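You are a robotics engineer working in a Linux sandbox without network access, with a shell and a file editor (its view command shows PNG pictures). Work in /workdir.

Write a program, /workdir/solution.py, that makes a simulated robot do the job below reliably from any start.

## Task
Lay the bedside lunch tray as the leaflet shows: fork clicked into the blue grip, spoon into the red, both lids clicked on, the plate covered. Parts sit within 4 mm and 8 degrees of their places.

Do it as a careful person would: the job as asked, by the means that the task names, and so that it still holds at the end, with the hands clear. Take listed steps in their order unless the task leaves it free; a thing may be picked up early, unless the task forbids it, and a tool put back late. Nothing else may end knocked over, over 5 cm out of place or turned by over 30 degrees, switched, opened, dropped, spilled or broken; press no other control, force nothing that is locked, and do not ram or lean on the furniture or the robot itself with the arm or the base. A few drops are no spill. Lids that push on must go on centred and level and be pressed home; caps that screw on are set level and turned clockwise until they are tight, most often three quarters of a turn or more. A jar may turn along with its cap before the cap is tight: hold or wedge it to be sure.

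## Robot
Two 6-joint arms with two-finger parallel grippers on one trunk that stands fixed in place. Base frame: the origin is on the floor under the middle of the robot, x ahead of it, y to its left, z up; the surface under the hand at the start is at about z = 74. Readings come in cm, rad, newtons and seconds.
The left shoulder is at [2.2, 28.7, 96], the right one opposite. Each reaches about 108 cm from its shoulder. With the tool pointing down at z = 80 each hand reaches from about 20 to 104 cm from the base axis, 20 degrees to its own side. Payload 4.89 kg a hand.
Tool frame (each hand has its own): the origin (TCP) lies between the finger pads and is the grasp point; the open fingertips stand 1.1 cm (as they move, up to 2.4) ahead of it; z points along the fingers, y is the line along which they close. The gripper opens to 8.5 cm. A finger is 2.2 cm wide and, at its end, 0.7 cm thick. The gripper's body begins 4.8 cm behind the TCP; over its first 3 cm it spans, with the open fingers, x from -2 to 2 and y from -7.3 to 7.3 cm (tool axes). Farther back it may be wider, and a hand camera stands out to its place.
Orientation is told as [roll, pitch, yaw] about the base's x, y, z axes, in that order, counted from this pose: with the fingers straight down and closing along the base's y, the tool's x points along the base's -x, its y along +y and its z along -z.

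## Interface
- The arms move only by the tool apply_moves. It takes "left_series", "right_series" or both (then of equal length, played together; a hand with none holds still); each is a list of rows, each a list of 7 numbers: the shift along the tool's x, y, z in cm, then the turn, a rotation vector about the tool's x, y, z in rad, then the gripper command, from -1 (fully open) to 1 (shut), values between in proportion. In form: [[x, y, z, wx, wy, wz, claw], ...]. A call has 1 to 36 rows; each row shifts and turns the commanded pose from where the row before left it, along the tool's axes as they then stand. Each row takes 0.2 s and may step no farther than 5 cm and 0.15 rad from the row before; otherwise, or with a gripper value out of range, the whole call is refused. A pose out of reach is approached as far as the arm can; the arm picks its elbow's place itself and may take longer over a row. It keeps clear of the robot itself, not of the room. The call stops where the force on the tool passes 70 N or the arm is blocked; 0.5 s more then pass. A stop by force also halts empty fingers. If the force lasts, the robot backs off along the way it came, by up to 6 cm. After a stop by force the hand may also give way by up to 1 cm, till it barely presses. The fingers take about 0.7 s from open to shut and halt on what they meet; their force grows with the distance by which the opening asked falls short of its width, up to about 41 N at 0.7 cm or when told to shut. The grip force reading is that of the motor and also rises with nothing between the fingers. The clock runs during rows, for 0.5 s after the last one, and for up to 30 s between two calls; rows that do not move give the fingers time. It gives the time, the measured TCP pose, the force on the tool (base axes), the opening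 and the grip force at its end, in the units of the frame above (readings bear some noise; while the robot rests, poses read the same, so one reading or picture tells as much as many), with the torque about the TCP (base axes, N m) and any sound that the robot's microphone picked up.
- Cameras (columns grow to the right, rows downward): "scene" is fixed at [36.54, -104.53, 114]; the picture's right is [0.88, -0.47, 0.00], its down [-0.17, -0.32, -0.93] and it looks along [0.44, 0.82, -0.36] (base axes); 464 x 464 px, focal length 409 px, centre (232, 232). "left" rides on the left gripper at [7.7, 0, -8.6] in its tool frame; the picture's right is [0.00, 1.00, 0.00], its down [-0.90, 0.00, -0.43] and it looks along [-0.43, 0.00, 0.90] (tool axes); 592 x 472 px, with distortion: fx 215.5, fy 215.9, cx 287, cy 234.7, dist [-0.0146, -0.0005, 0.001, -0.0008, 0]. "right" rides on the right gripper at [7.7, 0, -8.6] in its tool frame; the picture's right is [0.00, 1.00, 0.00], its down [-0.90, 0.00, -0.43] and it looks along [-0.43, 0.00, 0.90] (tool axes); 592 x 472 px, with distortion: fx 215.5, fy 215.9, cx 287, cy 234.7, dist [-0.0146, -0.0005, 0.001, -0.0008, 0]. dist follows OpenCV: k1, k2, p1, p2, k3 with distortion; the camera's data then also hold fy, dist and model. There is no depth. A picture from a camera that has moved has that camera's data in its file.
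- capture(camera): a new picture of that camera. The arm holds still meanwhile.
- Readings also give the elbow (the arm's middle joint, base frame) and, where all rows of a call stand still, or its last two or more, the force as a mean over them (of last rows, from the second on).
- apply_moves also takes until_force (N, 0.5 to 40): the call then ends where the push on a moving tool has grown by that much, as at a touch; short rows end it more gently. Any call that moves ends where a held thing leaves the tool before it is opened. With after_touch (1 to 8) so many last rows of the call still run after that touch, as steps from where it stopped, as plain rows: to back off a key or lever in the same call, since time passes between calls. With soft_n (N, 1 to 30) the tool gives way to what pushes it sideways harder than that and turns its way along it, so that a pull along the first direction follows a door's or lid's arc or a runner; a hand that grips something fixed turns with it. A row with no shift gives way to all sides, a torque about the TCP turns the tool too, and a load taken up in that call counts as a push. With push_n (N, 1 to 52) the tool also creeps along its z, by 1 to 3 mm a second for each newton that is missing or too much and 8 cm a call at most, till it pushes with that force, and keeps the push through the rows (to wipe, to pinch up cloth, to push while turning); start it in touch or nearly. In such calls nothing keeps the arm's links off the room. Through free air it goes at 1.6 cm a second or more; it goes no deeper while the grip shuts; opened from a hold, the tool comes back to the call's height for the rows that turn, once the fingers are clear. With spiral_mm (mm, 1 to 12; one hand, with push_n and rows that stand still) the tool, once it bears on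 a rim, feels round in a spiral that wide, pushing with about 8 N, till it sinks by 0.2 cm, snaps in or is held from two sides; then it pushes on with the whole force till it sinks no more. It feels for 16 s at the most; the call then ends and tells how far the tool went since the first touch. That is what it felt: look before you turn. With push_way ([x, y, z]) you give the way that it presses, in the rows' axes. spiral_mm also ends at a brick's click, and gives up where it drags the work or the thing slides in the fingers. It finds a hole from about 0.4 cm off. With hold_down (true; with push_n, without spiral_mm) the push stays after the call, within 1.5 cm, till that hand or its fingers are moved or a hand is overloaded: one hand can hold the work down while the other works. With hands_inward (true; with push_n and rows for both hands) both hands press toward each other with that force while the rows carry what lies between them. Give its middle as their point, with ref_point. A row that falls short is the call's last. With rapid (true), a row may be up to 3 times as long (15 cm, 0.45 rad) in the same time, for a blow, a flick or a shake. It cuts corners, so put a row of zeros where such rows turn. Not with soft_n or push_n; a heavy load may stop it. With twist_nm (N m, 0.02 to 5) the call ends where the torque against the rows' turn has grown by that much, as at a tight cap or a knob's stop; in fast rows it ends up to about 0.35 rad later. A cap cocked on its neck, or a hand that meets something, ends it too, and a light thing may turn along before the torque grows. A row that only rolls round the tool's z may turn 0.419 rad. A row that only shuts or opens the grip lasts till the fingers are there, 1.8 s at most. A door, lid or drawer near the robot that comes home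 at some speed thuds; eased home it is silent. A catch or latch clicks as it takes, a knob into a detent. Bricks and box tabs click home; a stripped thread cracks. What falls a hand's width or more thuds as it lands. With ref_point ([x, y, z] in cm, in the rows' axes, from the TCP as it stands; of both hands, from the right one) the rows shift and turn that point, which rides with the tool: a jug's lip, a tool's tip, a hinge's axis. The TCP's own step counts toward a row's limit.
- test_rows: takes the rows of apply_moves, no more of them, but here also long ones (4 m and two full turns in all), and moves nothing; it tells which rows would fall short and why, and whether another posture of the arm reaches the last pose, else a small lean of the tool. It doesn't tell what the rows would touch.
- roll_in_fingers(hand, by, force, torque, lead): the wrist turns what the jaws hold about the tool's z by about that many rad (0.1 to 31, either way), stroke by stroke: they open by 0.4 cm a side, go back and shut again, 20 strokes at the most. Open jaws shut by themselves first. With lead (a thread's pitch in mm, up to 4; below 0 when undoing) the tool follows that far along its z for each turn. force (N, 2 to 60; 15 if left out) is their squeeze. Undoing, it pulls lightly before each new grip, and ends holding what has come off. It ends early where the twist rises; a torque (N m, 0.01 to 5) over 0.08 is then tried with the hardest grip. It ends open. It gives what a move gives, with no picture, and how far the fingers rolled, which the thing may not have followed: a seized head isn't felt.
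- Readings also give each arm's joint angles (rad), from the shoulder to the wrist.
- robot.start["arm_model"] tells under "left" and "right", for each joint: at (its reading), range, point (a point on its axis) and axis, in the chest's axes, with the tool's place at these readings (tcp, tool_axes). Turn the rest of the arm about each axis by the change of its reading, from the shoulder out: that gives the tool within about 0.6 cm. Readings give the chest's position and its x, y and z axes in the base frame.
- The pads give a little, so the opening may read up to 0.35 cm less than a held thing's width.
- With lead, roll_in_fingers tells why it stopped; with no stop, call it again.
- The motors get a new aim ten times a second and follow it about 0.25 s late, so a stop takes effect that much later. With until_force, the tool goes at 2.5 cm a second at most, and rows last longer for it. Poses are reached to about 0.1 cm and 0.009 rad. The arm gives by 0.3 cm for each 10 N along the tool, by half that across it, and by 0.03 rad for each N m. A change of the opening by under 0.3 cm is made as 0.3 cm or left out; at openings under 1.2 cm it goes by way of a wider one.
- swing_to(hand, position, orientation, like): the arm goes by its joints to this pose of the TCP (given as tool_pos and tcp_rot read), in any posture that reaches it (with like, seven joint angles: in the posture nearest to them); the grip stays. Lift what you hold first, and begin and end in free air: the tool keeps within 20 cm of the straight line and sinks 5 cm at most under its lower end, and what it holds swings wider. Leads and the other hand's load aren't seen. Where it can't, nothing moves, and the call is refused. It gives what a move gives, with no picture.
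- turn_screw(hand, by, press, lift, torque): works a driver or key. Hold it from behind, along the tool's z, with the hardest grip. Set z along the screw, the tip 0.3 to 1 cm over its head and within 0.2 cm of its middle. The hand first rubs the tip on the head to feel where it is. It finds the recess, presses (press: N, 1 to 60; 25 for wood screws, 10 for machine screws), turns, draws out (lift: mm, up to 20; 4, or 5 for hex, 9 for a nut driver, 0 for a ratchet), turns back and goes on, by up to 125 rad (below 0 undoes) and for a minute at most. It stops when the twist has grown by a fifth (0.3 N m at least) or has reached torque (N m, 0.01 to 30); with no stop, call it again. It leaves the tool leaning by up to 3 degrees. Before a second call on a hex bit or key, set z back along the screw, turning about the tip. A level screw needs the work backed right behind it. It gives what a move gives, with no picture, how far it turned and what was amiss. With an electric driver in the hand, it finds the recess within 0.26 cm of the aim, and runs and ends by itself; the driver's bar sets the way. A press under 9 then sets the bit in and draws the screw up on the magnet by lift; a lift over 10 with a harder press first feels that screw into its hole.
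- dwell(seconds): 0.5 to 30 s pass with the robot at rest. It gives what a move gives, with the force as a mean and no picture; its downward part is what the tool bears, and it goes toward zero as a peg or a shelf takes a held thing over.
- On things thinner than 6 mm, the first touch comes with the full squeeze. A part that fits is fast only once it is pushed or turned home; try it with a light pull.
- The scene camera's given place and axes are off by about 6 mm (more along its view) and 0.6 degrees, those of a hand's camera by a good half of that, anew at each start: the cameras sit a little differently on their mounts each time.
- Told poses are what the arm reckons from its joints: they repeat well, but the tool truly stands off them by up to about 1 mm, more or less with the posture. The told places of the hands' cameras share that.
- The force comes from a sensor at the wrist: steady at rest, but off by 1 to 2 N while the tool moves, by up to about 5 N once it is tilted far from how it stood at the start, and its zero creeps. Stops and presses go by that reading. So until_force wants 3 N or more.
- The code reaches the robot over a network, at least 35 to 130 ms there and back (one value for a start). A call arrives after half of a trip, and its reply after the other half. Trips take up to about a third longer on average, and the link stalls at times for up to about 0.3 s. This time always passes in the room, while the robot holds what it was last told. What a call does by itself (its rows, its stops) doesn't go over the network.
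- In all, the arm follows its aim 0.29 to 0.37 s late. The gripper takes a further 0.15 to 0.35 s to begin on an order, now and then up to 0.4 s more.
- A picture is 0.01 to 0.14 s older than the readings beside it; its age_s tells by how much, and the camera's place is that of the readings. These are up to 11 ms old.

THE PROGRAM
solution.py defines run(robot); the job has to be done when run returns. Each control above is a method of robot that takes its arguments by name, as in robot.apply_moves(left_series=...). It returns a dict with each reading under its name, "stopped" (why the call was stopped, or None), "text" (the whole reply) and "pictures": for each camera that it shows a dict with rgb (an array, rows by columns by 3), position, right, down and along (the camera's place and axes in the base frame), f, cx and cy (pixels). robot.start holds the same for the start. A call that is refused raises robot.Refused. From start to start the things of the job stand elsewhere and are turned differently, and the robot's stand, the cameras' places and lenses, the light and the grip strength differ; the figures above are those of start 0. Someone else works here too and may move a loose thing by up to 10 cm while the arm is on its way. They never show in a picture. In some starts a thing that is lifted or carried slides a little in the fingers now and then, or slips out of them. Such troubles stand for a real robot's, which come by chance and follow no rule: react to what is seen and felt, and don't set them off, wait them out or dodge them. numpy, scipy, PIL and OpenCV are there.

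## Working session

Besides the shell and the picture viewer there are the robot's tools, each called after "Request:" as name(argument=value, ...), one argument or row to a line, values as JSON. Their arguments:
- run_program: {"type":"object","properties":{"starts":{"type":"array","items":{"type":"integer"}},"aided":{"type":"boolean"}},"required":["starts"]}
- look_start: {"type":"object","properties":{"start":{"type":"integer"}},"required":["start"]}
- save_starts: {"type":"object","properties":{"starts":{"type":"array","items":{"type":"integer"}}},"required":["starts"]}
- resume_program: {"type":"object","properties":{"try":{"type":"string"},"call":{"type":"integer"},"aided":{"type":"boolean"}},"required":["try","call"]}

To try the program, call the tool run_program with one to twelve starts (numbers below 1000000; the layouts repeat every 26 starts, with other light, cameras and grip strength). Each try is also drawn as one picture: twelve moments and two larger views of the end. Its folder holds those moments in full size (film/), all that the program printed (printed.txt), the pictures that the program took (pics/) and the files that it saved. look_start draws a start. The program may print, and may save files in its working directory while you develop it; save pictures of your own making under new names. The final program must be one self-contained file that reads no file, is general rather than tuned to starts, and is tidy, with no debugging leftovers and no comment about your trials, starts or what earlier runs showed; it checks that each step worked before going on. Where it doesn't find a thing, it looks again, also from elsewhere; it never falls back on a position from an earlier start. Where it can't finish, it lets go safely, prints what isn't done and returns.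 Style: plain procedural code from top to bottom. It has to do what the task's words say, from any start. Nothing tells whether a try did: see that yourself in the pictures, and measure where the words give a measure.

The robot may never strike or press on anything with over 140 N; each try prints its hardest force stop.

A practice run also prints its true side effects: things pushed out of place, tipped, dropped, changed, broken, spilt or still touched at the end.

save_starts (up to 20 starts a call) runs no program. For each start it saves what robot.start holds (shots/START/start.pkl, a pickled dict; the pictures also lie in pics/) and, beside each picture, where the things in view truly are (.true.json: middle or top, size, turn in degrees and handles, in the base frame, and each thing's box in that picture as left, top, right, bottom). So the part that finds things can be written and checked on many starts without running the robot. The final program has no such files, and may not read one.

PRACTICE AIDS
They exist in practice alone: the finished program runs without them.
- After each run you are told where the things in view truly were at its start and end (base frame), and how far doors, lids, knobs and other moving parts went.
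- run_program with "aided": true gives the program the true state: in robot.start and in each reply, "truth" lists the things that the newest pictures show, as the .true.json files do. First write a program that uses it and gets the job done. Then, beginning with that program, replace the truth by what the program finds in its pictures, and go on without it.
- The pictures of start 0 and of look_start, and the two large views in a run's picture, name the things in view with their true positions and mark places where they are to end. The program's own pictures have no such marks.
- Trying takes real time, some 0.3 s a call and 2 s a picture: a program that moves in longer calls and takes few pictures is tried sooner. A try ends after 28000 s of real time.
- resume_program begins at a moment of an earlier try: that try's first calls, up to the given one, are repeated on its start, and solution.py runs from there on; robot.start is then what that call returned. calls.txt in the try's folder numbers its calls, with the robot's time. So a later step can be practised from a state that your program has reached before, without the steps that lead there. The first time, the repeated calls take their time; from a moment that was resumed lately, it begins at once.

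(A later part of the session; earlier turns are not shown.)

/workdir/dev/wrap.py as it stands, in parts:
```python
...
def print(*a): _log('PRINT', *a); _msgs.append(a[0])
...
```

Request:
run_program(
  starts=[1000,1001,1002,1003,1004,1005,1006,1007],
  aided=false,
)

```text
start 1000: the program ran to its end; ended at 851 s after 479 calls; force stops 0; side effects: none; picture: runs/028_start1000/film.png
truly, at the start (base frame, cm): bedside tray middle [61.3, -6.6, 75.5], turned -92.0 degrees; lipped plate middle [56.0, 28.0, 75.6], turned -84.0 degrees; pea soup bowl middle [89.1, -30.8, 76.3], turned 91.0 degrees; two-handled holder middle [74.8, -34.9, 76.5], turned 92.0 degrees; peach dessert pot middle [83.3, -5.1, 76.2], turned 49.0 degrees; tablet cup middle [88.2, -42.3, 75.5], turned -13.0 degrees; plate cover middle [78.9, 25.4, 76.8], turned -96.0 degrees; feeding beaker middle [54.8, -33.5, 78.6], turned -116.0 degrees; diet card middle [83.8, 8.8, 77.3], turned -113.0 degrees; weighted grip middle [61.4, 41.3, 79.0], turned -47.0 degrees; weighted grip middle [59.9, 50.7, 79.0], turned -132.0 degrees; short fork middle [60.5, -49.0, 75.8], turned 0.0 degrees; short spoon middle [65.5, -48.7, 75.5], turned 0.0 degrees; soup bowl lid middle [75.3, -50.6, 75.5], turned -20.0 degrees; spout lid middle [64.3, -36.0, 75.7], turned 53.0 degrees; cutlery rest middle [63.0, -48.3, 74.7], turned -90.0 degrees
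truly, at the end (base frame, cm): bedside tray middle [61.3, -6.6, 75.5], turned -92.0 degrees; lipped plate middle [57.6, 4.1, 76.3], turned -92.0 degrees; pea soup bowl middle [52.9, -20.8, 77.1], turned 86.0 degrees; two-handled holder middle [68.8, -19.4, 77.2], turned 86.0 degrees; peach dessert pot middle [71.1, -8.2, 76.9], turned 47.0 degrees; tablet cup middle [71.3, -0.7, 76.2], turned -14.0 degrees; plate cover middle [57.5, 4.1, 79.9], turned -98.0 degrees; feeding beaker middle [68.9, -19.4, 79.7], turned -118.0 degrees; diet card middle [71.8, 7.6, 77.2], turned -92.0 degrees; weighted grip middle [53.2, -8.1, 76.6], turned -92.0 degrees; weighted grip middle [53.0, -13.0, 76.6], turned -92.0 degrees; short fork middle [60.1, -8.4, 76.7], turned 88.0 degrees; short spoon middle [59.6, -13.2, 76.5], turned 88.0 degrees; soup bowl lid middle [52.9, -20.8, 80.2], turned -22.0 degrees; spout lid middle [68.9, -19.4, 85.0], turned -92.0 degrees; cutlery rest middle [63.0, -48.3, 74.7], turned -90.0 degrees
the tray is laid

start 1001: the program ran to its end; ended at 1327 s after 709 calls; force stops 0; side effects: none; picture: runs/028_start1001/film.png
truly, at the start (base frame, cm): bedside tray middle [68.5, -9.4, 75.5], turned -93.0 degrees; lipped plate middle [61.9, 23.4, 75.6], turned -78.0 degrees; pea soup bowl middle [82.5, -39.3, 76.3], turned -84.0 degrees; two-handled holder middle [88.3, -54.2, 76.5], turned 12.0 degrees; peach dessert pot middle [89.5, -9.5, 76.2], turned 69.0 degrees; tablet cup middle [92.7, -21.7, 75.5], turned -174.0 degrees; plate cover middle [89.2, 27.7, 76.8], turned -61.0 degrees; feeding beaker middle [71.5, -53.3, 78.6], turned -156.0 degrees; diet card middle [92.9, 6.7, 77.3], turned -70.0 degrees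; weighted grip middle [79.7, 43.6, 79.0], turned -40.0 degrees; weighted grip middle [69.0, 43.5, 79.0], turned 133.0 degrees; short fork middle [55.5, -51.5, 75.8], turned -12.0 degrees; short spoon middle [60.5, -52.3, 75.5], turned -12.0 degrees; soup bowl lid middle [97.4, -41.2, 75.5], turned -123.0 degrees; spout lid middle [57.5, -37.1, 75.7], turned -106.0 degrees; cutlery rest middle [58.1, -51.3, 74.7], turned -102.0 degrees
truly, at the end (base frame, cm): bedside tray middle [68.5, -9.2, 75.5], turned -93.0 degrees; lipped plate middle [65.0, 1.6, 76.3], turned -97.0 degrees; pea soup bowl middle [59.7, -23.4, 77.1], turned -89.0 degrees; two-handled holder middle [75.7, -22.1, 77.2], turned 87.0 degrees; peach dessert pot middle [78.3, -11.0, 76.9], turned 65.0 degrees; tablet cup middle [78.7, -3.6, 76.2], turned -127.0 degrees; plate cover middle [65.0, 1.6, 79.9], turned -63.0 degrees; feeding beaker middle [75.7, -22.0, 79.7], turned -158.0 degrees; diet card middle [79.2, 4.8, 77.2], turned -93.0 degrees; weighted grip middle [60.3, -10.5, 76.6], turned 88.0 degrees; weighted grip middle [60.1, -15.4, 76.6], turned 87.0 degrees; short fork middle [67.2, -10.8, 76.8], turned 87.0 degrees; short spoon middle [66.7, -15.7, 76.5], turned 87.0 degrees; soup bowl lid middle [59.7, -23.4, 80.2], turned -112.0 degrees; spout lid middle [75.7, -22.0, 85.0], turned -90.0 degrees; cutlery rest middle [58.1, -51.3, 74.7], turned -102.0 degrees
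581 s: the plate could not be grasped
675 s: the plate fell from the fingers
898 s: the bowl lid fell from the fingers
1064 s: the holder is not quite in its place
the tray is laid

start 1002: the program ran to its end; ended at 1164 s after 586 calls; force stops 0; side effects: none; picture: runs/028_start1002/film.png
truly, at the start (base frame, cm): bedside tray middle [62.7, 4.7, 75.5], turned 95.0 degrees; lipped plate middle [56.4, 38.9, 75.6], turned 170.0 degrees; pea soup bowl middle [68.2, -23.5, 76.3], turned -17.0 degrees; two-handled holder middle [85.9, -20.0, 76.5], turned -95.0 degrees; peach dessert pot middle [85.1, 1.0, 76.2], turned -164.0 degrees; tablet cup middle [87.4, -9.2, 75.5], turned -83.0 degrees; plate cover middle [86.2, 44.1, 76.8], turned 144.0 degrees; feeding beaker middle [67.4, -47.0, 78.6], turned -89.0 degrees; diet card middle [85.1, 12.7, 77.3], turned -82.0 degrees; weighted grip middle [56.5, 53.2, 79.0], turned -7.0 degrees; weighted grip middle [50.2, 52.0, 79.0], turned -67.0 degrees; short fork middle [50.7, -37.1, 75.8], turned -17.0 degrees; short spoon middle [55.5, -38.3, 75.5], turned -17.0 degrees; soup bowl lid middle [81.0, -37.1, 75.5], turned -162.0 degrees; spout lid middle [57.6, -21.7, 75.7], turned -94.0 degrees; cutlery rest middle [53.3, -37.1, 74.7], turned -107.0 degrees
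truly, at the end (base frame, cm): bedside tray middle [62.7, 4.7, 75.5], turned 95.0 degrees; lipped plate middle [67.8, -5.5, 76.3], turned 95.0 degrees; pea soup bowl middle [69.4, 20.0, 77.1], turned -21.0 degrees; two-handled holder middle [53.8, 16.5, 77.2], turned -85.0 degrees; peach dessert pot middle [52.9, 5.0, 76.9], turned -145.0 degrees; tablet cup middle [53.6, -2.4, 76.2], turned -69.0 degrees; plate cover middle [67.8, -5.5, 79.9], turned 139.0 degrees; feeding beaker middle [53.9, 16.6, 79.7], turned -96.0 degrees; diet card middle [54.2, -10.7, 77.2], turned -85.0 degrees; weighted grip middle [70.6, 7.2, 76.6], turned 95.0 degrees; weighted grip middle [70.1, 12.1, 76.6], turned -84.0 degrees; short fork middle [63.7, 6.5, 76.8], turned -85.0 degrees; short spoon middle [63.5, 11.5, 76.5], turned -85.0 degrees; soup bowl lid middle [69.4, 20.0, 80.2], turned -167.0 degrees; spout lid middle [53.9, 16.6, 85.0], turned 95.0 degrees; cutlery rest middle [53.3, -37.1, 74.7], turned -107.0 degrees
564 s: the pot fell from the fingers
the tray is laid

start 1003: the program ran to its end; ended at 1120 s after 588 calls; force stops 0; side effects: none; picture: runs/028_start1003/film.png
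truly, at the start (base frame, cm): bedside tray middle [80.6, -15.7, 75.5], turned -89.0 degrees; lipped plate middle [73.2, 17.0, 75.6], turned -101.0 degrees; pea soup bowl middle [103.6, -43.6, 76.3], turned 160.0 degrees; two-handled holder middle [82.8, -44.5, 76.5], turned -90.0 degrees; peach dessert pot middle [90.6, -42.9, 76.2], turned -79.0 degrees; tablet cup middle [101.5, -26.5, 75.5], turned -19.0 degrees; plate cover middle [93.7, 17.2, 76.8], turned -88.0 degrees; feeding beaker middle [78.7, -59.0, 78.6], turned 128.0 degrees; diet card middle [100.9, -6.1, 77.3], turned -53.0 degrees; weighted grip middle [72.3, 32.2, 79.0], turned 173.0 degrees; weighted grip middle [78.8, 33.8, 79.0], turned -2.0 degrees; short fork middle [66.4, -47.3, 75.8], turned -5.0 degrees; short spoon middle [71.4, -47.5, 75.5], turned -5.0 degrees; soup bowl lid middle [103.6, -57.1, 75.5], turned -154.0 degrees; spout lid middle [90.8, -64.8, 75.7], turned 32.0 degrees; cutlery rest middle [68.9, -46.8, 74.7], turned -95.0 degrees
truly, at the end (base frame, cm): bedside tray middle [80.6, -15.7, 75.5], turned -89.0 degrees; lipped plate middle [76.4, -5.3, 76.3], turned -89.0 degrees; pea soup bowl middle [73.0, -30.5, 77.1], turned 162.0 degrees; two-handled holder middle [88.7, -28.0, 77.2], turned -89.0 degrees; peach dessert pot middle [90.4, -16.7, 76.9], turned -78.0 degrees; tablet cup middle [90.3, -9.3, 76.2], turned 30.0 degrees; plate cover middle [76.5, -5.3, 79.9], turned -83.0 degrees; feeding beaker middle [88.7, -27.9, 79.7], turned 129.0 degrees; diet card middle [90.3, -1.0, 77.2], turned -88.0 degrees; weighted grip middle [72.6, -17.7, 76.6], turned 91.0 degrees; weighted grip middle [72.7, -22.5, 76.6], turned 91.0 degrees; short fork middle [79.5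, -17.5, 76.7], turned 91.0 degrees; short spoon middle [79.3, -22.3, 76.5], turned 91.0 degrees; soup bowl lid middle [73.0, -30.5, 80.2], turned -153.0 degrees; spout lid middle [88.7, -27.9, 85.0], turned -84.0 degrees; cutlery rest middle [68.9, -46.8, 74.7], turned -95.0 degrees
161 s: the red grip fell from the fingers
284 s: the cover is not where it was
the tray is laid

start 1004: the program ran to its end; ended at 930 s after 485 calls; force stops 0; side effects: none; picture: runs/028_start1004/film.png
truly, at the start (base frame, cm): bedside tray middle [72.7, 7.8, 75.5], turned -89.0 degrees; lipped plate middle [67.9, 41.6, 75.6], turned 79.0 degrees; pea soup bowl middle [79.9, -39.1, 76.3], turned 0.0 degrees; two-handled holder middle [79.2, -22.4, 76.5], turned -110.0 degrees; peach dessert pot middle [93.7, -10.5, 76.2], turned 46.0 degrees; tablet cup middle [95.0, 2.7, 75.5], turned -45.0 degrees; plate cover middle [89.5, 40.0, 76.8], turned -3.0 degrees; feeding beaker middle [92.4, -34.8, 78.6], turned 98.0 degrees; diet card middle [92.8, 13.5, 77.3], turned -63.0 degrees; weighted grip middle [78.6, 55.0, 79.0], turned -145.0 degrees; weighted grip middle [65.0, 59.4, 79.0], turned -160.0 degrees; short fork middle [62.3, -37.4, 75.8], turned -2.0 degrees; short spoon middle [67.3, -37.3, 75.5], turned -2.0 degrees; soup bowl lid middle [96.3, -24.1, 75.5], turned -121.0 degrees; spout lid middle [66.2, -18.2, 75.7], turned 25.0 degrees; cutlery rest middle [64.8, -36.8, 74.7], turned -92.0 degrees
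truly, at the end (base frame, cm): bedside tray middle [72.7, 7.8, 75.5], turned -89.0 degrees; lipped plate middle [68.7, 18.3, 76.3], turned -89.0 degrees; pea soup bowl middle [65.0, -6.8, 77.1], turned 2.0 degrees; two-handled holder middle [80.8, -4.5, 77.2], turned -89.0 degrees; peach dessert pot middle [82.6, 6.8, 76.9], turned 50.0 degrees; tablet cup middle [82.5, 14.1, 76.2], turned -75.0 degrees; plate cover middle [68.6, 18.2, 79.9], turned -1.0 degrees; feeding beaker middle [80.9, -4.5, 79.7], turned 99.0 degrees; diet card middle [82.5, 22.4, 77.2], turned -89.0 degrees; weighted grip middle [64.7, 5.9, 76.6], turned 90.0 degrees; weighted grip middle [64.8, 1.1, 76.6], turned 91.0 degrees; short fork middle [71.6, 6.0, 76.7], turned 91.0 degrees; short spoon middle [71.4, 1.2, 76.5], turned 91.0 degrees; soup bowl lid middle [65.0, -6.8, 80.2], turned -120.0 degrees; spout lid middle [80.9, -4.5, 85.0], turned -90.0 degrees; cutlery rest middle [64.8, -36.8, 74.7], turned -92.0 degrees
the tray is laid

start 1005: the program ran to its end; ended at 951 s after 526 calls; force stops 0; side effects: none; picture: runs/028_start1005/film.png
truly, at the start (base frame, cm): bedside tray middle [65.7, 1.5, 75.5], turned -89.0 degrees; lipped plate middle [55.0, 31.7, 75.6], turned -89.0 degrees; pea soup bowl middle [87.1, -28.5, 76.3], turned -176.0 degrees; two-handled holder middle [69.2, -33.7, 76.5], turned -81.0 degrees; peach dessert pot middle [88.0, -7.2, 76.2], turned -92.0 degrees; tablet cup middle [85.6, 5.9, 75.5], turned 142.0 degrees; plate cover middle [82.8, 32.5, 76.8], turned -93.0 degrees; feeding beaker middle [54.0, -25.9, 78.6], turned 66.0 degrees; diet card middle [84.5, 15.7, 77.3], turned -75.0 degrees; weighted grip middle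 [59.5, 48.5, 79.0], turned -65.0 degrees; weighted grip middle [66.3, 45.8, 79.0], turned -108.0 degrees; short fork middle [49.1, -42.8, 75.8], turned -3.0 degrees; short spoon middle [54.1, -42.8, 75.5], turned -3.0 degrees; soup bowl lid middle [84.1, -44.1, 75.5], turned -88.0 degrees; spout lid middle [72.1, -50.1, 75.7], turned -20.0 degrees; card stand middle [84.5, 15.7, 75.0], turned -75.0 degrees
truly, at the end (base frame, cm): bedside tray middle [65.7, 1.5, 75.5], turned -89.0 degrees; lipped plate middle [61.5, 12.0, 76.3], turned -87.0 degrees; pea soup bowl middle [57.8, -13.2, 77.1], turned -175.0 degrees; two-handled holder middle [73.7, -10.8, 77.2], turned -89.0 degrees; peach dessert pot middle [75.5, 0.5, 76.9], turned -92.0 degrees; tablet cup middle [75.5, 7.8, 76.2], turned 124.0 degrees; plate cover middle [61.5, 11.9, 79.9], turned -93.0 degrees; feeding beaker middle [73.6, -10.8, 79.7], turned 67.0 degrees; diet card middle [75.6, 16.1, 77.2], turned -89.0 degrees; weighted grip middle [57.6, -0.3, 76.6], turned -89.0 degrees; weighted grip middle [57.7, -5.2, 76.6], turned -89.0 degrees; short fork middle [64.5, -0.2, 76.7], turned 91.0 degrees; short spoon middle [64.3, -5.2, 76.5], turned 91.0 degrees; soup bowl lid middle [57.8, -13.2, 80.2], turned -88.0 degrees; spout lid middle [73.6, -10.8, 85.0], turned -88.0 degrees; cutlery rest middle [51.6, -42.3, 74.7], turned -93.0 degrees
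the tray is laid

start 1006: the program ran to its end; ended at 936 s after 486 calls; force stops 0; side effects: none; picture: runs/028_start1006/film.png
truly, at the start (base frame, cm): bedside tray middle [69.5, 0.2, 75.5], turned -91.0 degrees; lipped plate middle [62.3, 31.7, 75.6], turned -82.0 degrees; pea soup bowl middle [90.6, -27.9, 76.3], turned -175.0 degrees; two-handled holder middle [76.0, -30.1, 76.5], turned 99.0 degrees; peach dessert pot middle [91.1, -3.0, 76.2], turned 172.0 degrees; tablet cup middle [89.1, -13.8, 75.5], turned 15.0 degrees; plate cover middle [87.9, 39.9, 76.8], turned 145.0 degrees; feeding beaker middle [72.8, -47.5, 78.6], turned -139.0 degrees; diet card middle [88.7, 7.7, 77.3], turned -87.0 degrees; weighted grip middle [61.5, 47.6, 79.0], turned -145.0 degrees; weighted grip middle [55.3, 55.1, 79.0], turned -61.0 degrees; short fork middle [55.2, -37.9, 75.8], turned -20.0 degrees; short spoon middle [60.0, -39.4, 75.5], turned -20.0 degrees; soup bowl lid middle [87.2, -44.7, 75.5], turned -156.0 degrees; spout lid middle [65.2, -27.0, 75.7], turned -2.0 degrees; cutlery rest middle [57.8, -38.1, 74.7], turned -110.0 degrees
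truly, at the end (base frame, cm): bedside tray middle [69.5, 0.2, 75.5], turned -91.0 degrees; lipped plate middle [65.8, 10.8, 76.3], turned -91.0 degrees; pea soup bowl middle [61.2, -14.1, 77.1], turned -176.0 degrees; two-handled holder middle [77.1, -12.4, 77.2], turned 89.0 degrees; peach dessert pot middle [79.3, -1.1, 76.9], turned 171.0 degrees; tablet cup middle [79.4, 6.3, 76.2], turned 44.0 degrees; plate cover middle [65.7, 10.7, 79.9], turned 143.0 degrees; feeding beaker middle [77.2, -12.3, 79.7], turned -140.0 degrees; diet card middle [79.8, 14.5, 77.2], turned -91.0 degrees; weighted grip middle [61.4, -1.4, 76.6], turned 88.0 degrees; weighted grip middle [61.3, -6.1, 76.6], turned -91.0 degrees; short fork middle [68.3, -1.5, 76.7], turned 89.0 degrees; short spoon middle [67.9, -6.3, 76.5], turned 89.0 degrees; soup bowl lid middle [61.2, -14.1, 80.2], turned -157.0 degrees; spout lid middle [77.2, -12.3, 85.0], turned -93.0 degrees; cutlery rest middle [57.8, -38.1, 74.7], turned -110.0 degrees
the tray is laid

start 1007: the program ran to its end; ended at 1103 s after 583 calls; force stops 0; side effects: none; picture: runs/028_start1007/film.png
truly, at the start (base frame, cm): bedside tray middle [69.4, 6.5, 75.5], turned -89.0 degrees; lipped plate middle [61.3, 38.4, 75.6], turned -92.0 degrees; pea soup bowl middle [82.9, -23.5, 76.3], turned 169.0 degrees; two-handled holder middle [72.8, -26.3, 76.5], turned -87.0 degrees; peach dessert pot middle [92.8, -20.2, 76.2], turned 102.0 degrees; tablet cup middle [63.7, -19.0, 75.5], turned 98.0 degrees; plate cover middle [80.9, 46.5, 76.8], turned 3.0 degrees; feeding beaker middle [75.8, -44.3, 78.6], turned 36.0 degrees; diet card middle [89.2, 18.1, 77.3], turned -112.0 degrees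; weighted grip middle [57.4, 53.7, 79.0], turned 128.0 degrees; weighted grip middle [80.4, 33.4, 79.0], turned -175.0 degrees; short fork middle [59.1, -38.2, 75.8], turned -15.0 degrees; short spoon middle [64.0, -39.3, 75.5], turned -15.0 degrees; soup bowl lid middle [93.2, -37.2, 75.5], turned -2.0 degrees; spout lid middle [55.6, -22.8, 75.7], turned 4.0 degrees; cutlery rest middle [61.7, -38.2, 74.7], turned -105.0 degrees
truly, at the end (base frame, cm): bedside tray middle [69.4, 6.6, 75.5], turned -89.0 degrees; lipped plate middle [65.4, 16.9, 76.3], turned -89.0 degrees; pea soup bowl middle [61.5, -8.1, 77.1], turned 167.0 degrees; two-handled holder middle [77.2, -5.8, 77.2], turned -89.0 degrees; peach dessert pot middle [79.2, 5.4, 76.9], turned 104.0 degrees; tablet cup middle [79.1, 12.9, 76.2], turned 99.0 degrees; plate cover middle [65.3, 16.8, 79.9], turned 3.0 degrees; feeding beaker middle [77.2, -5.7, 79.7], turned 37.0 degrees; diet card middle [79.3, 21.1, 77.2], turned -90.0 degrees; weighted grip middle [61.3, 4.7, 76.6], turned 90.0 degrees; weighted grip middle [61.4, -0.1, 76.6], turned 91.0 degrees; short fork middle [68.2, 4.8, 76.8], turned 91.0 degrees; short spoon middle [68.0, 0.0, 76.5], turned 91.0 degrees; soup bowl lid middle [61.5, -8.1, 80.2], turned -2.0 degrees; spout lid middle [77.2, -5.7, 85.0], turned -92.0 degrees; cutlery rest middle [61.7, -38.2, 74.7], turned -105.0 degrees
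the tray is laid
```

```bash
cd /workdir; md5sum solution.py; cat src/a_model.py src/b_plan.py src/c_move.py src/d_see.py src/e_task.py | md5sum; ls runs/028_start1001 runs/028_start1001/film; ls runs/028_start1001/pics | tail -4; tail -5 runs/028_start1001/calls.txt | cut -c1-250; cat runs/028_start1001/printed.txt; df -h /workdir | tail -1
```

```text
22805bcfaf92eb0ee8bf0daa4a58b21c  solution.py
22805bcfaf92eb0ee8bf0daa4a58b21c  -
runs/028_start1001:
calls.txt
film
film.png
pics
printed.txt
solution.py

runs/028_start1001/film:
00_0s.png
01_69s.png
02_117s.png
03_166s.png
04_238s.png
05_333s.png
06_421s.png
07_590s.png
08_817s.png
09_1016s.png
10_1194s.png
11_1327s.png
760_right.json
760_right.png
762_right.json
762_right.png
705 1313.1 s apply_moves
706 1313.2 s capture
707 1320.5 s apply_moves
708 1320.6 s capture
709 1327.3 s apply_moves
581 s: the plate could not be grasped
675 s: the plate fell from the fingers
898 s: the bowl lid fell from the fingers
1064 s: the holder is not quite in its place
the tray is laid
/dev/vda        252G  8.5G   73G  11% /
```

View /workdir/runs/028_start1001/film.png

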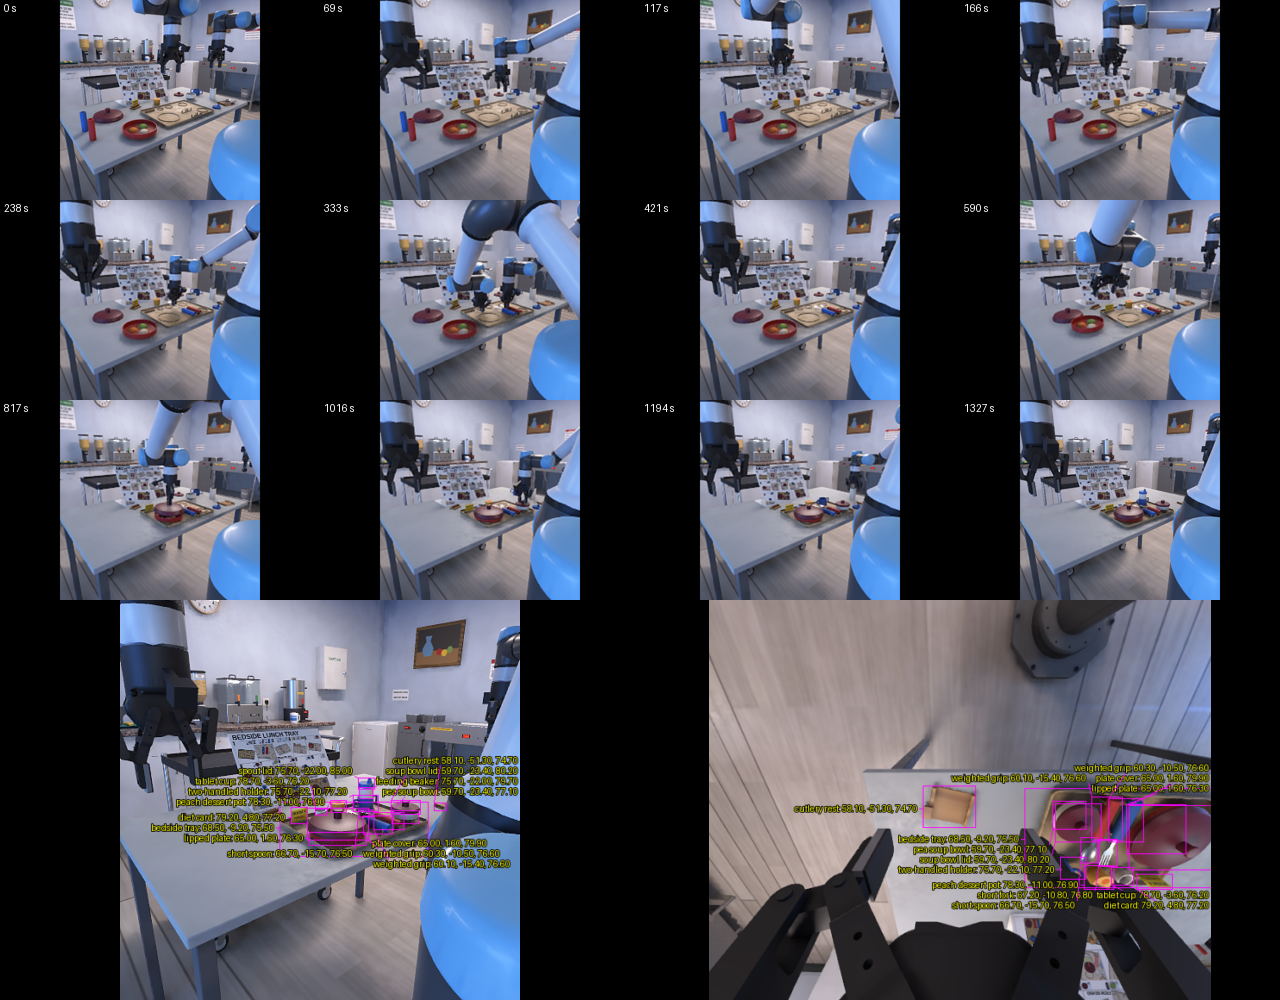

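```bash
cd /workdir/dev; cat > ends.py <<'EOF'
"""end-state check from the true end positions that run_program reports (x y z yaw per thing)"""
import sys, numpy as np
N='tray plate bowl holder pot cup cover beaker card blue red fork spoon bowllid spoutlid'.split()
UV=dict(plate=(-10.5,-4),bowl=(14.6,-8),holder=(12.5,7.8),pot=(1.2,9.8),cup=(-6.2,9.8),card=(-14.5,10),blue=(1.8,-8.05),red=(6.6,-8.05),fork=(1.8,-1.15),spoon=(6.6,-1.45))
UV.update(cover=UV['plate'],bowllid=UV['bowl'],beaker=UV['holder'],spoutlid=UV['holder'])
Z=dict(plate=76.3,bowl=77.1,holder=77.2,pot=76.9,cup=76.2,card=77.2,cover=79.9,beaker=79.7,bowllid=80.2,spoutlid=85.0,blue=76.6,red=76.6,fork=76.75,spoon=76.5)
PER=dict(plate=(360,0),holder=(180,0),card=(180,0),blue=(180,0),red=(180,0),fork=(360,180),spoon=(360,180),spoutlid=(360,0))
for line in open(sys.argv[1]):
    s,rest=line.split(':'); T=dict(zip(N,(np.array(p.split(),float) for p in rest.split(';')))); assert len(T)==15
    x,y,_,a=T['tray']; c,n=np.cos(np.radians(a)),np.sin(np.radians(a)); e={};t={};z={}
    for k in UV:
        d=T[k][:2]-(x,y); e[k]=10*np.hypot(c*d[0]+n*d[1]-UV[k][0],-n*d[0]+c*d[1]-UV[k][1]); z[k]=10*abs(T[k][2]-Z[k])
        if k in PER: p,o=PER[k]; t[k]=abs((T[k][3]-a-o+p/2)%p-p/2)
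    w=lambda d:'%s %.1f'%max(d.items(),key=lambda i:i[1])
    print(s,'OK ' if max(e.values())<4 and max(t.values())<8 and max(z.values())<1.1 else 'BAD','worst mm:',w(e),'| deg:',w(t),'| height mm:',w(z))
EOF
cat > ends_028.txt <<'EOF'
1000: 61.3 -6.6 75.5 -92;57.6 4.1 76.3 -92;52.9 -20.8 77.1 86;68.8 -19.4 77.2 86;71.1 -8.2 76.9 47;71.3 -0.7 76.2 -14;57.5 4.1 79.9 -98;68.9 -19.4 79.7 -118;71.8 7.6 77.2 -92;53.2 -8.1 76.6 -92;53.0 -13.0 76.6 -92;60.1 -8.4 76.7 88;59.6 -13.2 76.5 88;52.9 -20.8 80.2 -22;68.9 -19.4 85.0 -92
1001: 68.5 -9.2 75.5 -93;65.0 1.6 76.3 -97;59.7 -23.4 77.1 -89;75.7 -22.1 77.2 87;78.3 -11.0 76.9 65;78.7 -3.6 76.2 -127;65.0 1.6 79.9 -63;75.7 -22.0 79.7 -158;79.2 4.8 77.2 -93;60.3 -10.5 76.6 88;60.1 -15.4 76.6 87;67.2 -10.8 76.8 87;66.7 -15.7 76.5 87;59.7 -23.4 80.2 -112;75.7 -22.0 85.0 -90
1002: 62.7 4.7 75.5 95;67.8 -5.5 76.3 95;69.4 20.0 77.1 -21;53.8 16.5 77.2 -85;52.9 5.0 76.9 -145;53.6 -2.4 76.2 -69;67.8 -5.5 79.9 139;53.9 16.6 79.7 -96;54.2 -10.7 77.2 -85;70.6 7.2 76.6 95;70.1 12.1 76.6 -84;63.7 6.5 76.8 -85;63.5 11.5 76.5 -85;69.4 20.0 80.2 -167;53.9 16.6 85.0 95
1003: 80.6 -15.7 75.5 -89;76.4 -5.3 76.3 -89;73.0 -30.5 77.1 162;88.7 -28.0 77.2 -89;90.4 -16.7 76.9 -78;90.3 -9.3 76.2 30;76.5 -5.3 79.9 -83;88.7 -27.9 79.7 129;90.3 -1.0 77.2 -88;72.6 -17.7 76.6 91;72.7 -22.5 76.6 91;79.5 -17.5 76.7 91;79.3 -22.3 76.5 91;73.0 -30.5 80.2 -153;88.7 -27.9 85.0 -84
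1004: 72.7 7.8 75.5 -89;68.7 18.3 76.3 -89;65.0 -6.8 77.1 2;80.8 -4.5 77.2 -89;82.6 6.8 76.9 50;82.5 14.1 76.2 -75;68.6 18.2 79.9 -1;80.9 -4.5 79.7 99;82.5 22.4 77.2 -89;64.7 5.9 76.6 90;64.8 1.1 76.6 91;71.6 6.0 76.7 91;71.4 1.2 76.5 91;65.0 -6.8 80.2 -120;80.9 -4.5 85.0 -90
1005: 65.7 1.5 75.5 -89;61.5 12.0 76.3 -87;57.8 -13.2 77.1 -175;73.7 -10.8 77.2 -89;75.5 0.5 76.9 -92;75.5 7.8 76.2 124;61.5 11.9 79.9 -93;73.6 -10.8 79.7 67;75.6 16.1 77.2 -89;57.6 -0.3 76.6 -89;57.7 -5.2 76.6 -89;64.5 -0.2 76.7 91;64.3 -5.2 76.5 91;57.8 -13.2 80.2 -88;73.6 -10.8 85.0 -88
1006: 69.5 0.2 75.5 -91;65.8 10.8 76.3 -91;61.2 -14.1 77.1 -176;77.1 -12.4 77.2 89;79.3 -1.1 76.9 171;79.4 6.3 76.2 44;65.7 10.7 79.9 143;77.2 -12.3 79.7 -140;79.8 14.5 77.2 -91;61.4 -1.4 76.6 88;61.3 -6.1 76.6 -91;68.3 -1.5 76.7 89;67.9 -6.3 76.5 89;61.2 -14.1 80.2 -157;77.2 -12.3 85.0 -93
1007: 69.4 6.6 75.5 -89;65.4 16.9 76.3 -89;61.5 -8.1 77.1 167;77.2 -5.8 77.2 -89;79.2 5.4 76.9 104;79.1 12.9 76.2 99;65.3 16.8 79.9 3;77.2 -5.7 79.7 37;79.3 21.1 77.2 -90;61.3 4.7 76.6 90;61.4 -0.1 76.6 91;68.2 4.8 76.8 91;68.0 0.0 76.5 91;61.5 -8.1 80.2 -2;77.2 -5.7 85.0 -92
EOF
python ends.py ends_028.txt
```

```text
1000 OK  worst mm: beaker 2.4 | deg: holder 2.0 | height mm: fork 0.5
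1001 OK  worst mm: fork 1.5 | deg: plate 4.0 | height mm: fork 0.5
1002 OK  worst mm: plate 2.2 | deg: red 1.0 | height mm: fork 0.5
1003 OK  worst mm: beaker 1.8 | deg: spoutlid 5.0 | height mm: fork 0.5
1004 OK  worst mm: plate 2.0 | deg: blue 1.0 | height mm: fork 0.5
1005 OK  worst mm: card 1.7 | deg: plate 2.0 | height mm: fork 0.5
1006 OK  worst mm: beaker 1.8 | deg: spoutlid 2.0 | height mm: fork 0.5
1007 OK  worst mm: cover 2.4 | deg: spoutlid 3.0 | height mm: fork 0.5
```

Request:
run_program(
  starts=[1008,1009,1010,1011,1012,1013,1014,1015],
  aided=false,
)

```text
start 1008: the program ran to its end; ended at 933 s after 498 calls; force stops 0; side effects: none; picture: runs/029_start1008/film.png
truly, at the start (base frame, cm): bedside tray middle [74.1, 4.7, 75.5], turned -90.0 degrees; lipped plate middle [67.1, 37.9, 75.6], turned 125.0 degrees; pea soup bowl middle [88.0, -29.2, 76.3], turned -107.0 degrees; two-handled holder middle [76.8, -28.0, 76.5], turned -85.0 degrees; peach dessert pot middle [99.8, -37.0, 76.2], turned -10.0 degrees; tablet cup middle [100.6, -25.5, 75.5], turned 174.0 degrees; plate cover middle [95.4, 37.1, 76.8], turned 177.0 degrees; feeding beaker middle [76.3, -41.2, 78.6], turned 165.0 degrees; diet card middle [93.2, 9.7, 77.3], turned -88.0 degrees; weighted grip middle [65.3, 54.2, 79.0], turned 110.0 degrees; weighted grip middle [92.2, 24.0, 79.0], turned -9.0 degrees; short fork middle [61.9, -28.2, 75.8], turned -30.0 degrees; short spoon middle [66.3, -30.5, 75.5], turned -30.0 degrees; soup bowl lid middle [97.4, -49.6, 75.5], turned -142.0 degrees; spout lid middle [94.1, -15.8, 75.7], turned -67.0 degrees; cutlery rest middle [64.4, -28.8, 74.7], turned -120.0 degrees
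truly, at the end (base frame, cm): bedside tray middle [74.1, 4.7, 75.5], turned -90.0 degrees; lipped plate middle [70.0, 15.2, 76.3], turned -89.0 degrees; pea soup bowl middle [66.2, -10.0, 77.1], turned -106.0 degrees; two-handled holder middle [82.0, -7.8, 77.2], turned -90.0 degrees; peach dessert pot middle [83.9, 3.4, 76.9], turned -10.0 degrees; tablet cup middle [84.0, 10.9, 76.2], turned -136.0 degrees; plate cover middle [70.1, 15.2, 79.9], turned 177.0 degrees; feeding beaker middle [82.1, -7.9, 79.7], turned 165.0 degrees; diet card middle [84.1, 19.2, 77.2], turned -90.0 degrees; weighted grip middle [66.0, 2.8, 76.6], turned 90.0 degrees; weighted grip middle [66.1, -1.8, 76.6], turned -90.0 degrees; short fork middle [72.9, 2.8, 76.7], turned 90.0 degrees; short spoon middle [72.7, -1.8, 76.5], turned 90.0 degrees; soup bowl lid middle [66.2, -10.0, 80.2], turned -142.0 degrees; spout lid middle [82.1, -7.9, 85.0], turned -91.0 degrees; cutlery rest middle [64.4, -28.8, 74.7], turned -120.0 degrees
the tray is laid

start 1009: the program ran to its end; ended at 1218 s after 650 calls; force stops 0; side effects: none; picture: runs/029_start1009/film.png
truly, at the start (base frame, cm): bedside tray middle [74.5, -10.0, 75.5], turned -90.0 degrees; lipped plate middle [65.5, 23.1, 75.6], turned -87.0 degrees; pea soup bowl middle [103.1, -32.0, 76.3], turned 180.0 degrees; two-handled holder middle [79.5, -38.0, 76.5], turned 24.0 degrees; peach dessert pot middle [93.1, -22.3, 76.2], turned -87.0 degrees; tablet cup middle [93.9, -9.5, 75.5], turned 48.0 degrees; plate cover middle [85.8, 23.8, 76.8], turned -88.0 degrees; feeding beaker middle [97.4, -61.3, 78.6], turned -110.0 degrees; diet card middle [95.2, 1.2, 77.3], turned -82.0 degrees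; weighted grip middle [80.5, 40.2, 79.0], turned 55.0 degrees; weighted grip middle [64.0, 38.2, 79.0], turned -112.0 degrees; short fork middle [60.6, -50.5, 75.8], turned -10.0 degrees; short spoon middle [65.5, -51.0, 75.5], turned -10.0 degrees; soup bowl lid middle [77.8, -53.0, 75.5], turned -5.0 degrees; spout lid middle [62.9, -37.8, 75.7], turned -166.0 degrees; cutlery rest middle [63.1, -50.2, 74.7], turned -100.0 degrees
truly, at the end (base frame, cm): bedside tray middle [74.5, -10.0, 75.5], turned -90.0 degrees; lipped plate middle [70.5, 0.5, 76.3], turned -90.0 degrees; pea soup bowl middle [66.6, -24.7, 77.1], turned -179.0 degrees; two-handled holder middle [82.3, -22.5, 77.2], turned 91.0 degrees; peach dessert pot middle [84.4, -11.2, 76.9], turned -85.0 degrees; tablet cup middle [84.3, -3.8, 76.2], turned 97.0 degrees; plate cover middle [70.5, 0.3, 79.9], turned -90.0 degrees; feeding beaker middle [82.3, -22.5, 79.7], turned -111.0 degrees; diet card middle [84.5, 4.4, 77.2], turned -90.0 degrees; weighted grip middle [66.4, -11.7, 76.6], turned 90.0 degrees; weighted grip middle [66.4, -16.5, 76.6], turned 89.0 degrees; short fork middle [73.3, -11.7, 76.7], turned 90.0 degrees; short spoon middle [73.0, -16.5, 76.5], turned 90.0 degrees; soup bowl lid middle [66.6, -24.7, 80.2], turned -5.0 degrees; spout lid middle [82.3, -22.5, 85.0], turned -89.0 degrees; cutlery rest middle [63.2, -50.2, 74.7], turned -100.0 degrees
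195 s: the red grip could not be grasped
315 s: the right hand was stopped
the tray is laid

start 1010: the program ran to its end; ended at 1481 s after 730 calls; force stops 0; side effects: none; picture: runs/029_start1010/film.png
truly, at the start (base frame, cm): bedside tray middle [70.6, 5.4, 75.5], turned -90.0 degrees; lipped plate middle [62.1, 38.8, 75.6], turned -95.0 degrees; pea soup bowl middle [89.1, -23.3, 76.3], turned -86.0 degrees; two-handled holder middle [77.8, -24.9, 76.5], turned -88.0 degrees; peach dessert pot middle [78.2, -39.0, 76.2], turned 19.0 degrees; tablet cup middle [91.0, 7.0, 75.5], turned -53.0 degrees; plate cover middle [90.1, 39.8, 76.8], turned -161.0 degrees; feeding beaker middle [52.2, -41.2, 78.6], turned -178.0 degrees; diet card middle [92.0, 22.4, 77.3], turned -85.0 degrees; weighted grip middle [75.3, 32.2, 79.0], turned 37.0 degrees; weighted grip middle [70.6, 53.1, 79.0], turned 116.0 degrees; short fork middle [63.9, -39.7, 75.8], turned 1.0 degrees; short spoon middle [68.9, -39.3, 75.5], turned 1.0 degrees; soup bowl lid middle [95.4, -37.2, 75.5], turned 10.0 degrees; spout lid middle [68.4, -20.1, 75.7], turned 2.0 degrees; cutlery rest middle [66.4, -38.9, 74.7], turned -89.0 degrees
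truly, at the end (base frame, cm): bedside tray middle [70.6, 5.2, 75.5], turned -90.0 degrees; lipped plate middle [66.6, 15.7, 76.3], turned -90.0 degrees; pea soup bowl middle [62.6, -9.4, 77.1], turned -86.0 degrees; two-handled holder middle [78.4, -7.3, 77.2], turned -90.0 degrees; peach dessert pot middle [80.5, 3.9, 76.9], turned 18.0 degrees; tablet cup middle [80.4, 11.5, 76.2], turned -83.0 degrees; plate cover middle [66.7, 15.7, 79.9], turned -161.0 degrees; feeding beaker middle [78.5, -7.4, 79.7], turned -178.0 degrees; diet card middle [80.7, 19.7, 77.2], turned -90.0 degrees; weighted grip middle [62.6, 3.4, 76.6], turned 90.0 degrees; weighted grip middle [62.5, -1.4, 76.6], turned 90.0 degrees; short fork middle [69.5, 3.4, 76.8], turned 90.0 degrees; short spoon middle [69.1, -1.4, 76.5], turned 90.0 degrees; soup bowl lid middle [62.6, -9.4, 80.2], turned 11.0 degrees; spout lid middle [78.5, -7.4, 85.0], turned -88.0 degrees; cutlery rest middle [66.3, -38.9, 74.7], turned -89.0 degrees
864 s: the pot is not where it was
the tray is laid

start 1011: the program ran to its end; ended at 901 s after 495 calls; force stops 0; side effects: none; picture: runs/029_start1011/film.png
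truly, at the start (base frame, cm): bedside tray middle [69.0, 6.5, 75.5], turned -86.0 degrees; lipped plate middle [62.7, 40.9, 75.6], turned -175.0 degrees; pea soup bowl middle [84.0, -22.7, 76.3], turned -92.0 degrees; two-handled holder middle [68.4, -24.5, 76.5], turned -89.0 degrees; peach dessert pot middle [91.7, 10.4, 76.2], turned -180.0 degrees; tablet cup middle [93.5, -21.8, 75.5], turned 51.0 degrees; plate cover middle [88.5, 44.2, 76.8], turned -142.0 degrees; feeding beaker middle [59.8, -20.7, 78.6], turned 12.0 degrees; diet card middle [91.6, 23.6, 77.3], turned -96.0 degrees; weighted grip middle [55.6, 53.6, 79.0], turned 126.0 degrees; weighted grip middle [70.5, 60.1, 79.0], turned 172.0 degrees; short fork middle [55.8, -36.8, 75.8], turned -7.0 degrees; short spoon middle [60.8, -37.1, 75.5], turned -7.0 degrees; soup bowl lid middle [84.5, -39.9, 75.5], turned -154.0 degrees; spout lid middle [69.4, -49.1, 75.7], turned -87.0 degrees; cutlery rest middle [58.4, -36.4, 74.7], turned -97.0 degrees
truly, at the end (base frame, cm): bedside tray middle [69.0, 6.5, 75.5], turned -86.0 degrees; lipped plate middle [64.3, 16.7, 76.3], turned -86.0 degrees; pea soup bowl middle [62.0, -8.5, 77.1], turned -89.0 degrees; two-handled holder middle [77.6, -5.5, 77.2], turned -88.0 degrees; peach dessert pot middle [78.9, 5.9, 76.9], turned -177.0 degrees; tablet cup middle [78.4, 13.3, 76.2], turned 77.0 degrees; plate cover middle [64.4, 16.7, 79.9], turned -141.0 degrees; feeding beaker middle [77.7, -5.5, 79.7], turned 16.0 degrees; diet card middle [78.0, 21.5, 77.2], turned -86.0 degrees; weighted grip middle [61.0, 4.2, 76.6], turned 94.0 degrees; weighted grip middle [61.4, -0.6, 76.6], turned 93.0 degrees; short fork middle [67.9, 4.7, 76.7],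 turned 94.0 degrees; short spoon middle [68.0, -0.3, 76.5], turned 93.0 degrees; soup bowl lid middle [62.0, -8.5, 80.2], turned -150.0 degrees; spout lid middle [77.7, -5.5, 85.0], turned -82.0 degrees; cutlery rest middle [58.4, -36.4, 74.7], turned -97.0 degrees
the tray is laid

start 1012: the program ran to its end; ended at 1014 s after 519 calls; force stops 0; side effects: none; picture: runs/029_start1012/film.png
truly, at the start (base frame, cm): bedside tray middle [66.7, -5.8, 75.5], turned -89.0 degrees; lipped plate middle [62.9, 27.8, 75.6], turned -85.0 degrees; pea soup bowl middle [91.3, -22.6, 76.3], turned -108.0 degrees; two-handled holder middle [72.8, -34.5, 76.5], turned -90.0 degrees; peach dessert pot middle [92.2, -3.7, 76.2], turned 88.0 degrees; tablet cup middle [90.7, -36.4, 75.5], turned 134.0 degrees; plate cover middle [94.5, 29.1, 76.8], turned -2.0 degrees; feeding beaker middle [81.5, -40.1, 78.6], turned -2.0 degrees; diet card middle [92.2, 5.4, 77.3], turned -82.0 degrees; weighted grip middle [56.9, 43.8, 79.0], turned -86.0 degrees; weighted grip middle [78.0, 35.7, 79.0], turned 134.0 degrees; short fork middle [56.2, -48.1, 75.8], turned -19.0 degrees; short spoon middle [61.1, -49.4, 75.5], turned -19.0 degrees; soup bowl lid middle [103.2, -46.5, 75.5], turned -122.0 degrees; spout lid middle [59.0, -36.1, 75.7], turned -83.0 degrees; cutlery rest middle [58.8, -48.2, 74.7], turned -109.0 degrees
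truly, at the end (base frame, cm): bedside tray middle [66.7, -5.8, 75.5], turned -89.0 degrees; lipped plate middle [62.6, 4.6, 76.3], turned -88.0 degrees; pea soup bowl middle [59.1, -20.6, 77.1], turned -106.0 degrees; two-handled holder middle [74.8, -18.1, 77.2], turned -89.0 degrees; peach dessert pot middle [76.6, -6.8, 76.9], turned 81.0 degrees; tablet cup middle [76.5, 0.6, 76.2], turned 135.0 degrees; plate cover middle [62.7, 4.7, 79.9], turned -1.0 degrees; feeding beaker middle [74.8, -18.0, 79.7], turned -1.0 degrees; diet card middle [76.5, 8.8, 77.2], turned -88.0 degrees; weighted grip middle [58.7, -7.8, 76.6], turned -89.0 degrees; weighted grip middle [58.8, -12.5, 76.6], turned 91.0 degrees; short fork middle [65.6, -7.6, 76.8], turned 91.0 degrees; short spoon middle [65.4, -12.4, 76.5], turned 91.0 degrees; soup bowl lid middle [59.1, -20.6, 80.2], turned -121.0 degrees; spout lid middle [74.8, -18.0, 85.0], turned -86.0 degrees; cutlery rest middle [58.8, -48.2, 74.7], turned -109.0 degrees
the tray is laid

start 1013: the program ran to its end; ended at 1440 s after 760 calls; force stops 0; side effects: none; picture: runs/029_start1013/film.png
truly, at the start (base frame, cm): bedside tray middle [69.5, -10.0, 75.5], turned -90.0 degrees; lipped plate middle [59.0, 27.7, 75.6], turned 72.0 degrees; pea soup bowl middle [84.5, -40.4, 76.3], turned 21.0 degrees; two-handled holder middle [72.5, -43.8, 76.5], turned -88.0 degrees; peach dessert pot middle [101.2, -37.4, 76.2], turned -59.0 degrees; tablet cup middle [88.7, -27.9, 75.5], turned 102.0 degrees; plate cover middle [90.1, 24.1, 76.8], turned -3.0 degrees; feeding beaker middle [96.9, -55.4, 78.6], turned -157.0 degrees; diet card middle [89.8, -2.0, 77.3], turned -88.0 degrees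; weighted grip middle [76.9, 36.9, 79.0], turned 100.0 degrees; weighted grip middle [71.3, 44.4, 79.0], turned 148.0 degrees; short fork middle [56.9, -53.4, 75.8], turned 8.0 degrees; short spoon middle [61.8, -52.5, 75.5], turned 8.0 degrees; soup bowl lid middle [71.6, -60.0, 75.5], turned 76.0 degrees; spout lid middle [63.4, -39.4, 75.7], turned -83.0 degrees; cutlery rest middle [59.3, -52.4, 74.7], turned -82.0 degrees
truly, at the end (base frame, cm): bedside tray middle [69.5, -10.0, 75.5], turned -90.0 degrees; lipped plate middle [65.5, 0.5, 76.3], turned -89.0 degrees; pea soup bowl middle [61.5, -24.5, 77.1], turned 19.0 degrees; two-handled holder middle [77.3, -22.4, 77.2], turned -90.0 degrees; peach dessert pot middle [79.3, -11.3, 76.9], turned -79.0 degrees; tablet cup middle [79.3, -3.9, 76.2], turned 97.0 degrees; plate cover middle [65.5, 0.6, 79.9], turned -3.0 degrees; feeding beaker middle [77.3, -22.5, 79.7], turned -157.0 degrees; diet card middle [79.5, 4.4, 77.2], turned 91.0 degrees; weighted grip middle [61.4, -11.8, 76.6], turned 90.0 degrees; weighted grip middle [61.4, -16.5, 76.6], turned -90.0 degrees; short fork middle [68.3, -11.8, 76.8], turned 90.0 degrees; short spoon middle [68.0, -16.5, 76.5], turned 90.0 degrees; soup bowl lid middle [61.5, -24.5, 80.2], turned 76.0 degrees; cutlery rest middle [59.3, -52.4, 74.7], turned -82.0 degrees
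503 s: the cup fell from the fingers
642 s: the card fell from the fingers
735 s: the card fell from the fingers
938 s: the card does not go into its place
the tray is laid

start 1014: the program ran to its end; ended at 995 s after 527 calls; force stops 0; side effects: none; picture: runs/029_start1014/film.png
truly, at the start (base frame, cm): bedside tray middle [73.7, -13.2, 75.5], turned -92.0 degrees; lipped plate middle [68.0, 17.0, 75.6], turned -90.0 degrees; pea soup bowl middle [94.9, -39.3, 76.3], turned -8.0 degrees; two-handled holder middle [80.7, -41.9, 76.5], turned -101.0 degrees; peach dessert pot middle [109.6, -44.4, 76.2], turned -67.0 degrees; tablet cup middle [89.3, 12.1, 75.5], turned 108.0 degrees; plate cover middle [93.8, 28.8, 76.8], turned 51.0 degrees; feeding beaker middle [85.6, -60.9, 78.6], turned 171.0 degrees; diet card middle [98.2, -3.3, 77.3], turned -111.0 degrees; weighted grip middle [71.8, 35.3, 79.0], turned 36.0 degrees; weighted grip middle [63.0, 31.4, 79.0], turned 16.0 degrees; short fork middle [60.7, -57.3, 75.8], turned 12.0 degrees; short spoon middle [65.6, -56.0, 75.5], turned 12.0 degrees; soup bowl lid middle [102.1, -57.3, 75.5], turned -160.0 degrees; spout lid middle [68.2, -39.2, 75.7], turned -118.0 degrees; cutlery rest middle [63.0, -56.1, 74.7], turned -78.0 degrees
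truly, at the end (base frame, cm): bedside tray middle [73.7, -13.2, 75.5], turned -91.0 degrees; lipped plate middle [70.0, -2.6, 76.3], turned -92.0 degrees; pea soup bowl middle [65.4, -27.6, 77.1], turned -11.0 degrees; two-handled holder middle [81.3, -26.0, 77.2], turned -92.0 degrees; peach dessert pot middle [83.4, -14.6, 76.9], turned -68.0 degrees; tablet cup middle [83.7, -7.3, 76.2], turned 106.0 degrees; plate cover middle [70.0, -2.6, 79.9], turned 50.0 degrees; feeding beaker middle [81.3, -25.9, 79.7], turned 167.0 degrees; diet card middle [84.1, 1.0, 77.2], turned -92.0 degrees; weighted grip middle [65.6, -14.8, 76.6], turned -91.0 degrees; weighted grip middle [65.5, -19.5, 76.6], turned -92.0 degrees; short fork middle [72.5, -15.0, 76.7], turned 89.0 degrees; short spoon middle [72.1, -19.7, 76.5], turned 89.0 degrees; soup bowl lid middle [65.4, -27.6, 80.2], turned -162.0 degrees; spout lid middle [81.3, -25.9, 85.0], turned -90.0 degrees; cutlery rest middle [63.0, -56.1, 74.7], turned -78.0 degrees
the tray is laid

start 1015: the program ran to its end; ended at 1521 s after 797 calls; force stops 0; side effects: none; picture: runs/029_start1015/film.png
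truly, at the start (base frame, cm): bedside tray middle [66.4, 1.2, 75.5], turned -91.0 degrees; lipped plate middle [67.9, 33.8, 75.6], turned -92.0 degrees; pea soup bowl middle [88.3, -27.3, 76.3], turned -69.0 degrees; two-handled holder middle [70.5, -28.1, 76.5], turned 171.0 degrees; peach dessert pot middle [90.8, -6.2, 76.2], turned -179.0 degrees; tablet cup middle [90.8, -16.9, 75.5], turned -172.0 degrees; plate cover middle [97.9, 36.4, 76.8], turned -56.0 degrees; feeding beaker middle [58.7, -27.3, 78.6], turned 57.0 degrees; diet card middle [89.0, 4.3, 77.3], turned -102.0 degrees; weighted grip middle [61.0, 53.3, 79.0], turned -12.0 degrees; weighted grip middle [55.7, 54.3, 79.0], turned 73.0 degrees; short fork middle [57.2, -40.9, 75.8], turned -20.0 degrees; short spoon middle [62.0, -42.3, 75.5], turned -20.0 degrees; soup bowl lid middle [73.1, -48.7, 75.5], turned 92.0 degrees; spout lid middle [70.7, -39.2, 75.7], turned 95.0 degrees; cutlery rest middle [59.8, -41.0, 74.7], turned -110.0 degrees
truly, at the end (base frame, cm): bedside tray middle [66.4, 1.3, 75.5], turned -91.0 degrees; lipped plate middle [62.7, 11.8, 76.3], turned -90.0 degrees; pea soup bowl middle [58.1, -13.0, 77.1], turned -69.0 degrees; two-handled holder middle [73.9, -11.3, 77.2], turned 89.0 degrees; peach dessert pot middle [76.3, -0.1, 76.9], turned -180.0 degrees; tablet cup middle [76.4, 7.3, 76.2], turned -144.0 degrees; plate cover middle [62.8, 11.9, 79.9], turned -58.0 degrees; feeding beaker middle [74.0, -11.2, 79.7], turned 55.0 degrees; diet card middle [76.7, 15.5, 77.2], turned -91.0 degrees; weighted grip middle [58.3, -0.4, 76.6], turned 89.0 degrees; weighted grip middle [58.2, -5.1, 76.6], turned 89.0 degrees; short fork middle [65.2, -0.6, 76.7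], turned 89.0 degrees; short spoon middle [64.8, -5.2, 76.5], turned 89.0 degrees; soup bowl lid middle [58.1, -13.0, 80.2], turned 88.0 degrees; spout lid middle [74.0, -11.2, 85.0], turned -91.0 degrees; cutlery rest middle [59.8, -41.0, 74.7], turned -110.0 degrees
252 s: the blue grip does not go into its place
410 s: the red grip fell from the fingers
621 s: the spoon fell from the fingers
1167 s: the bowl lid could not be grasped
the tray is laid
```

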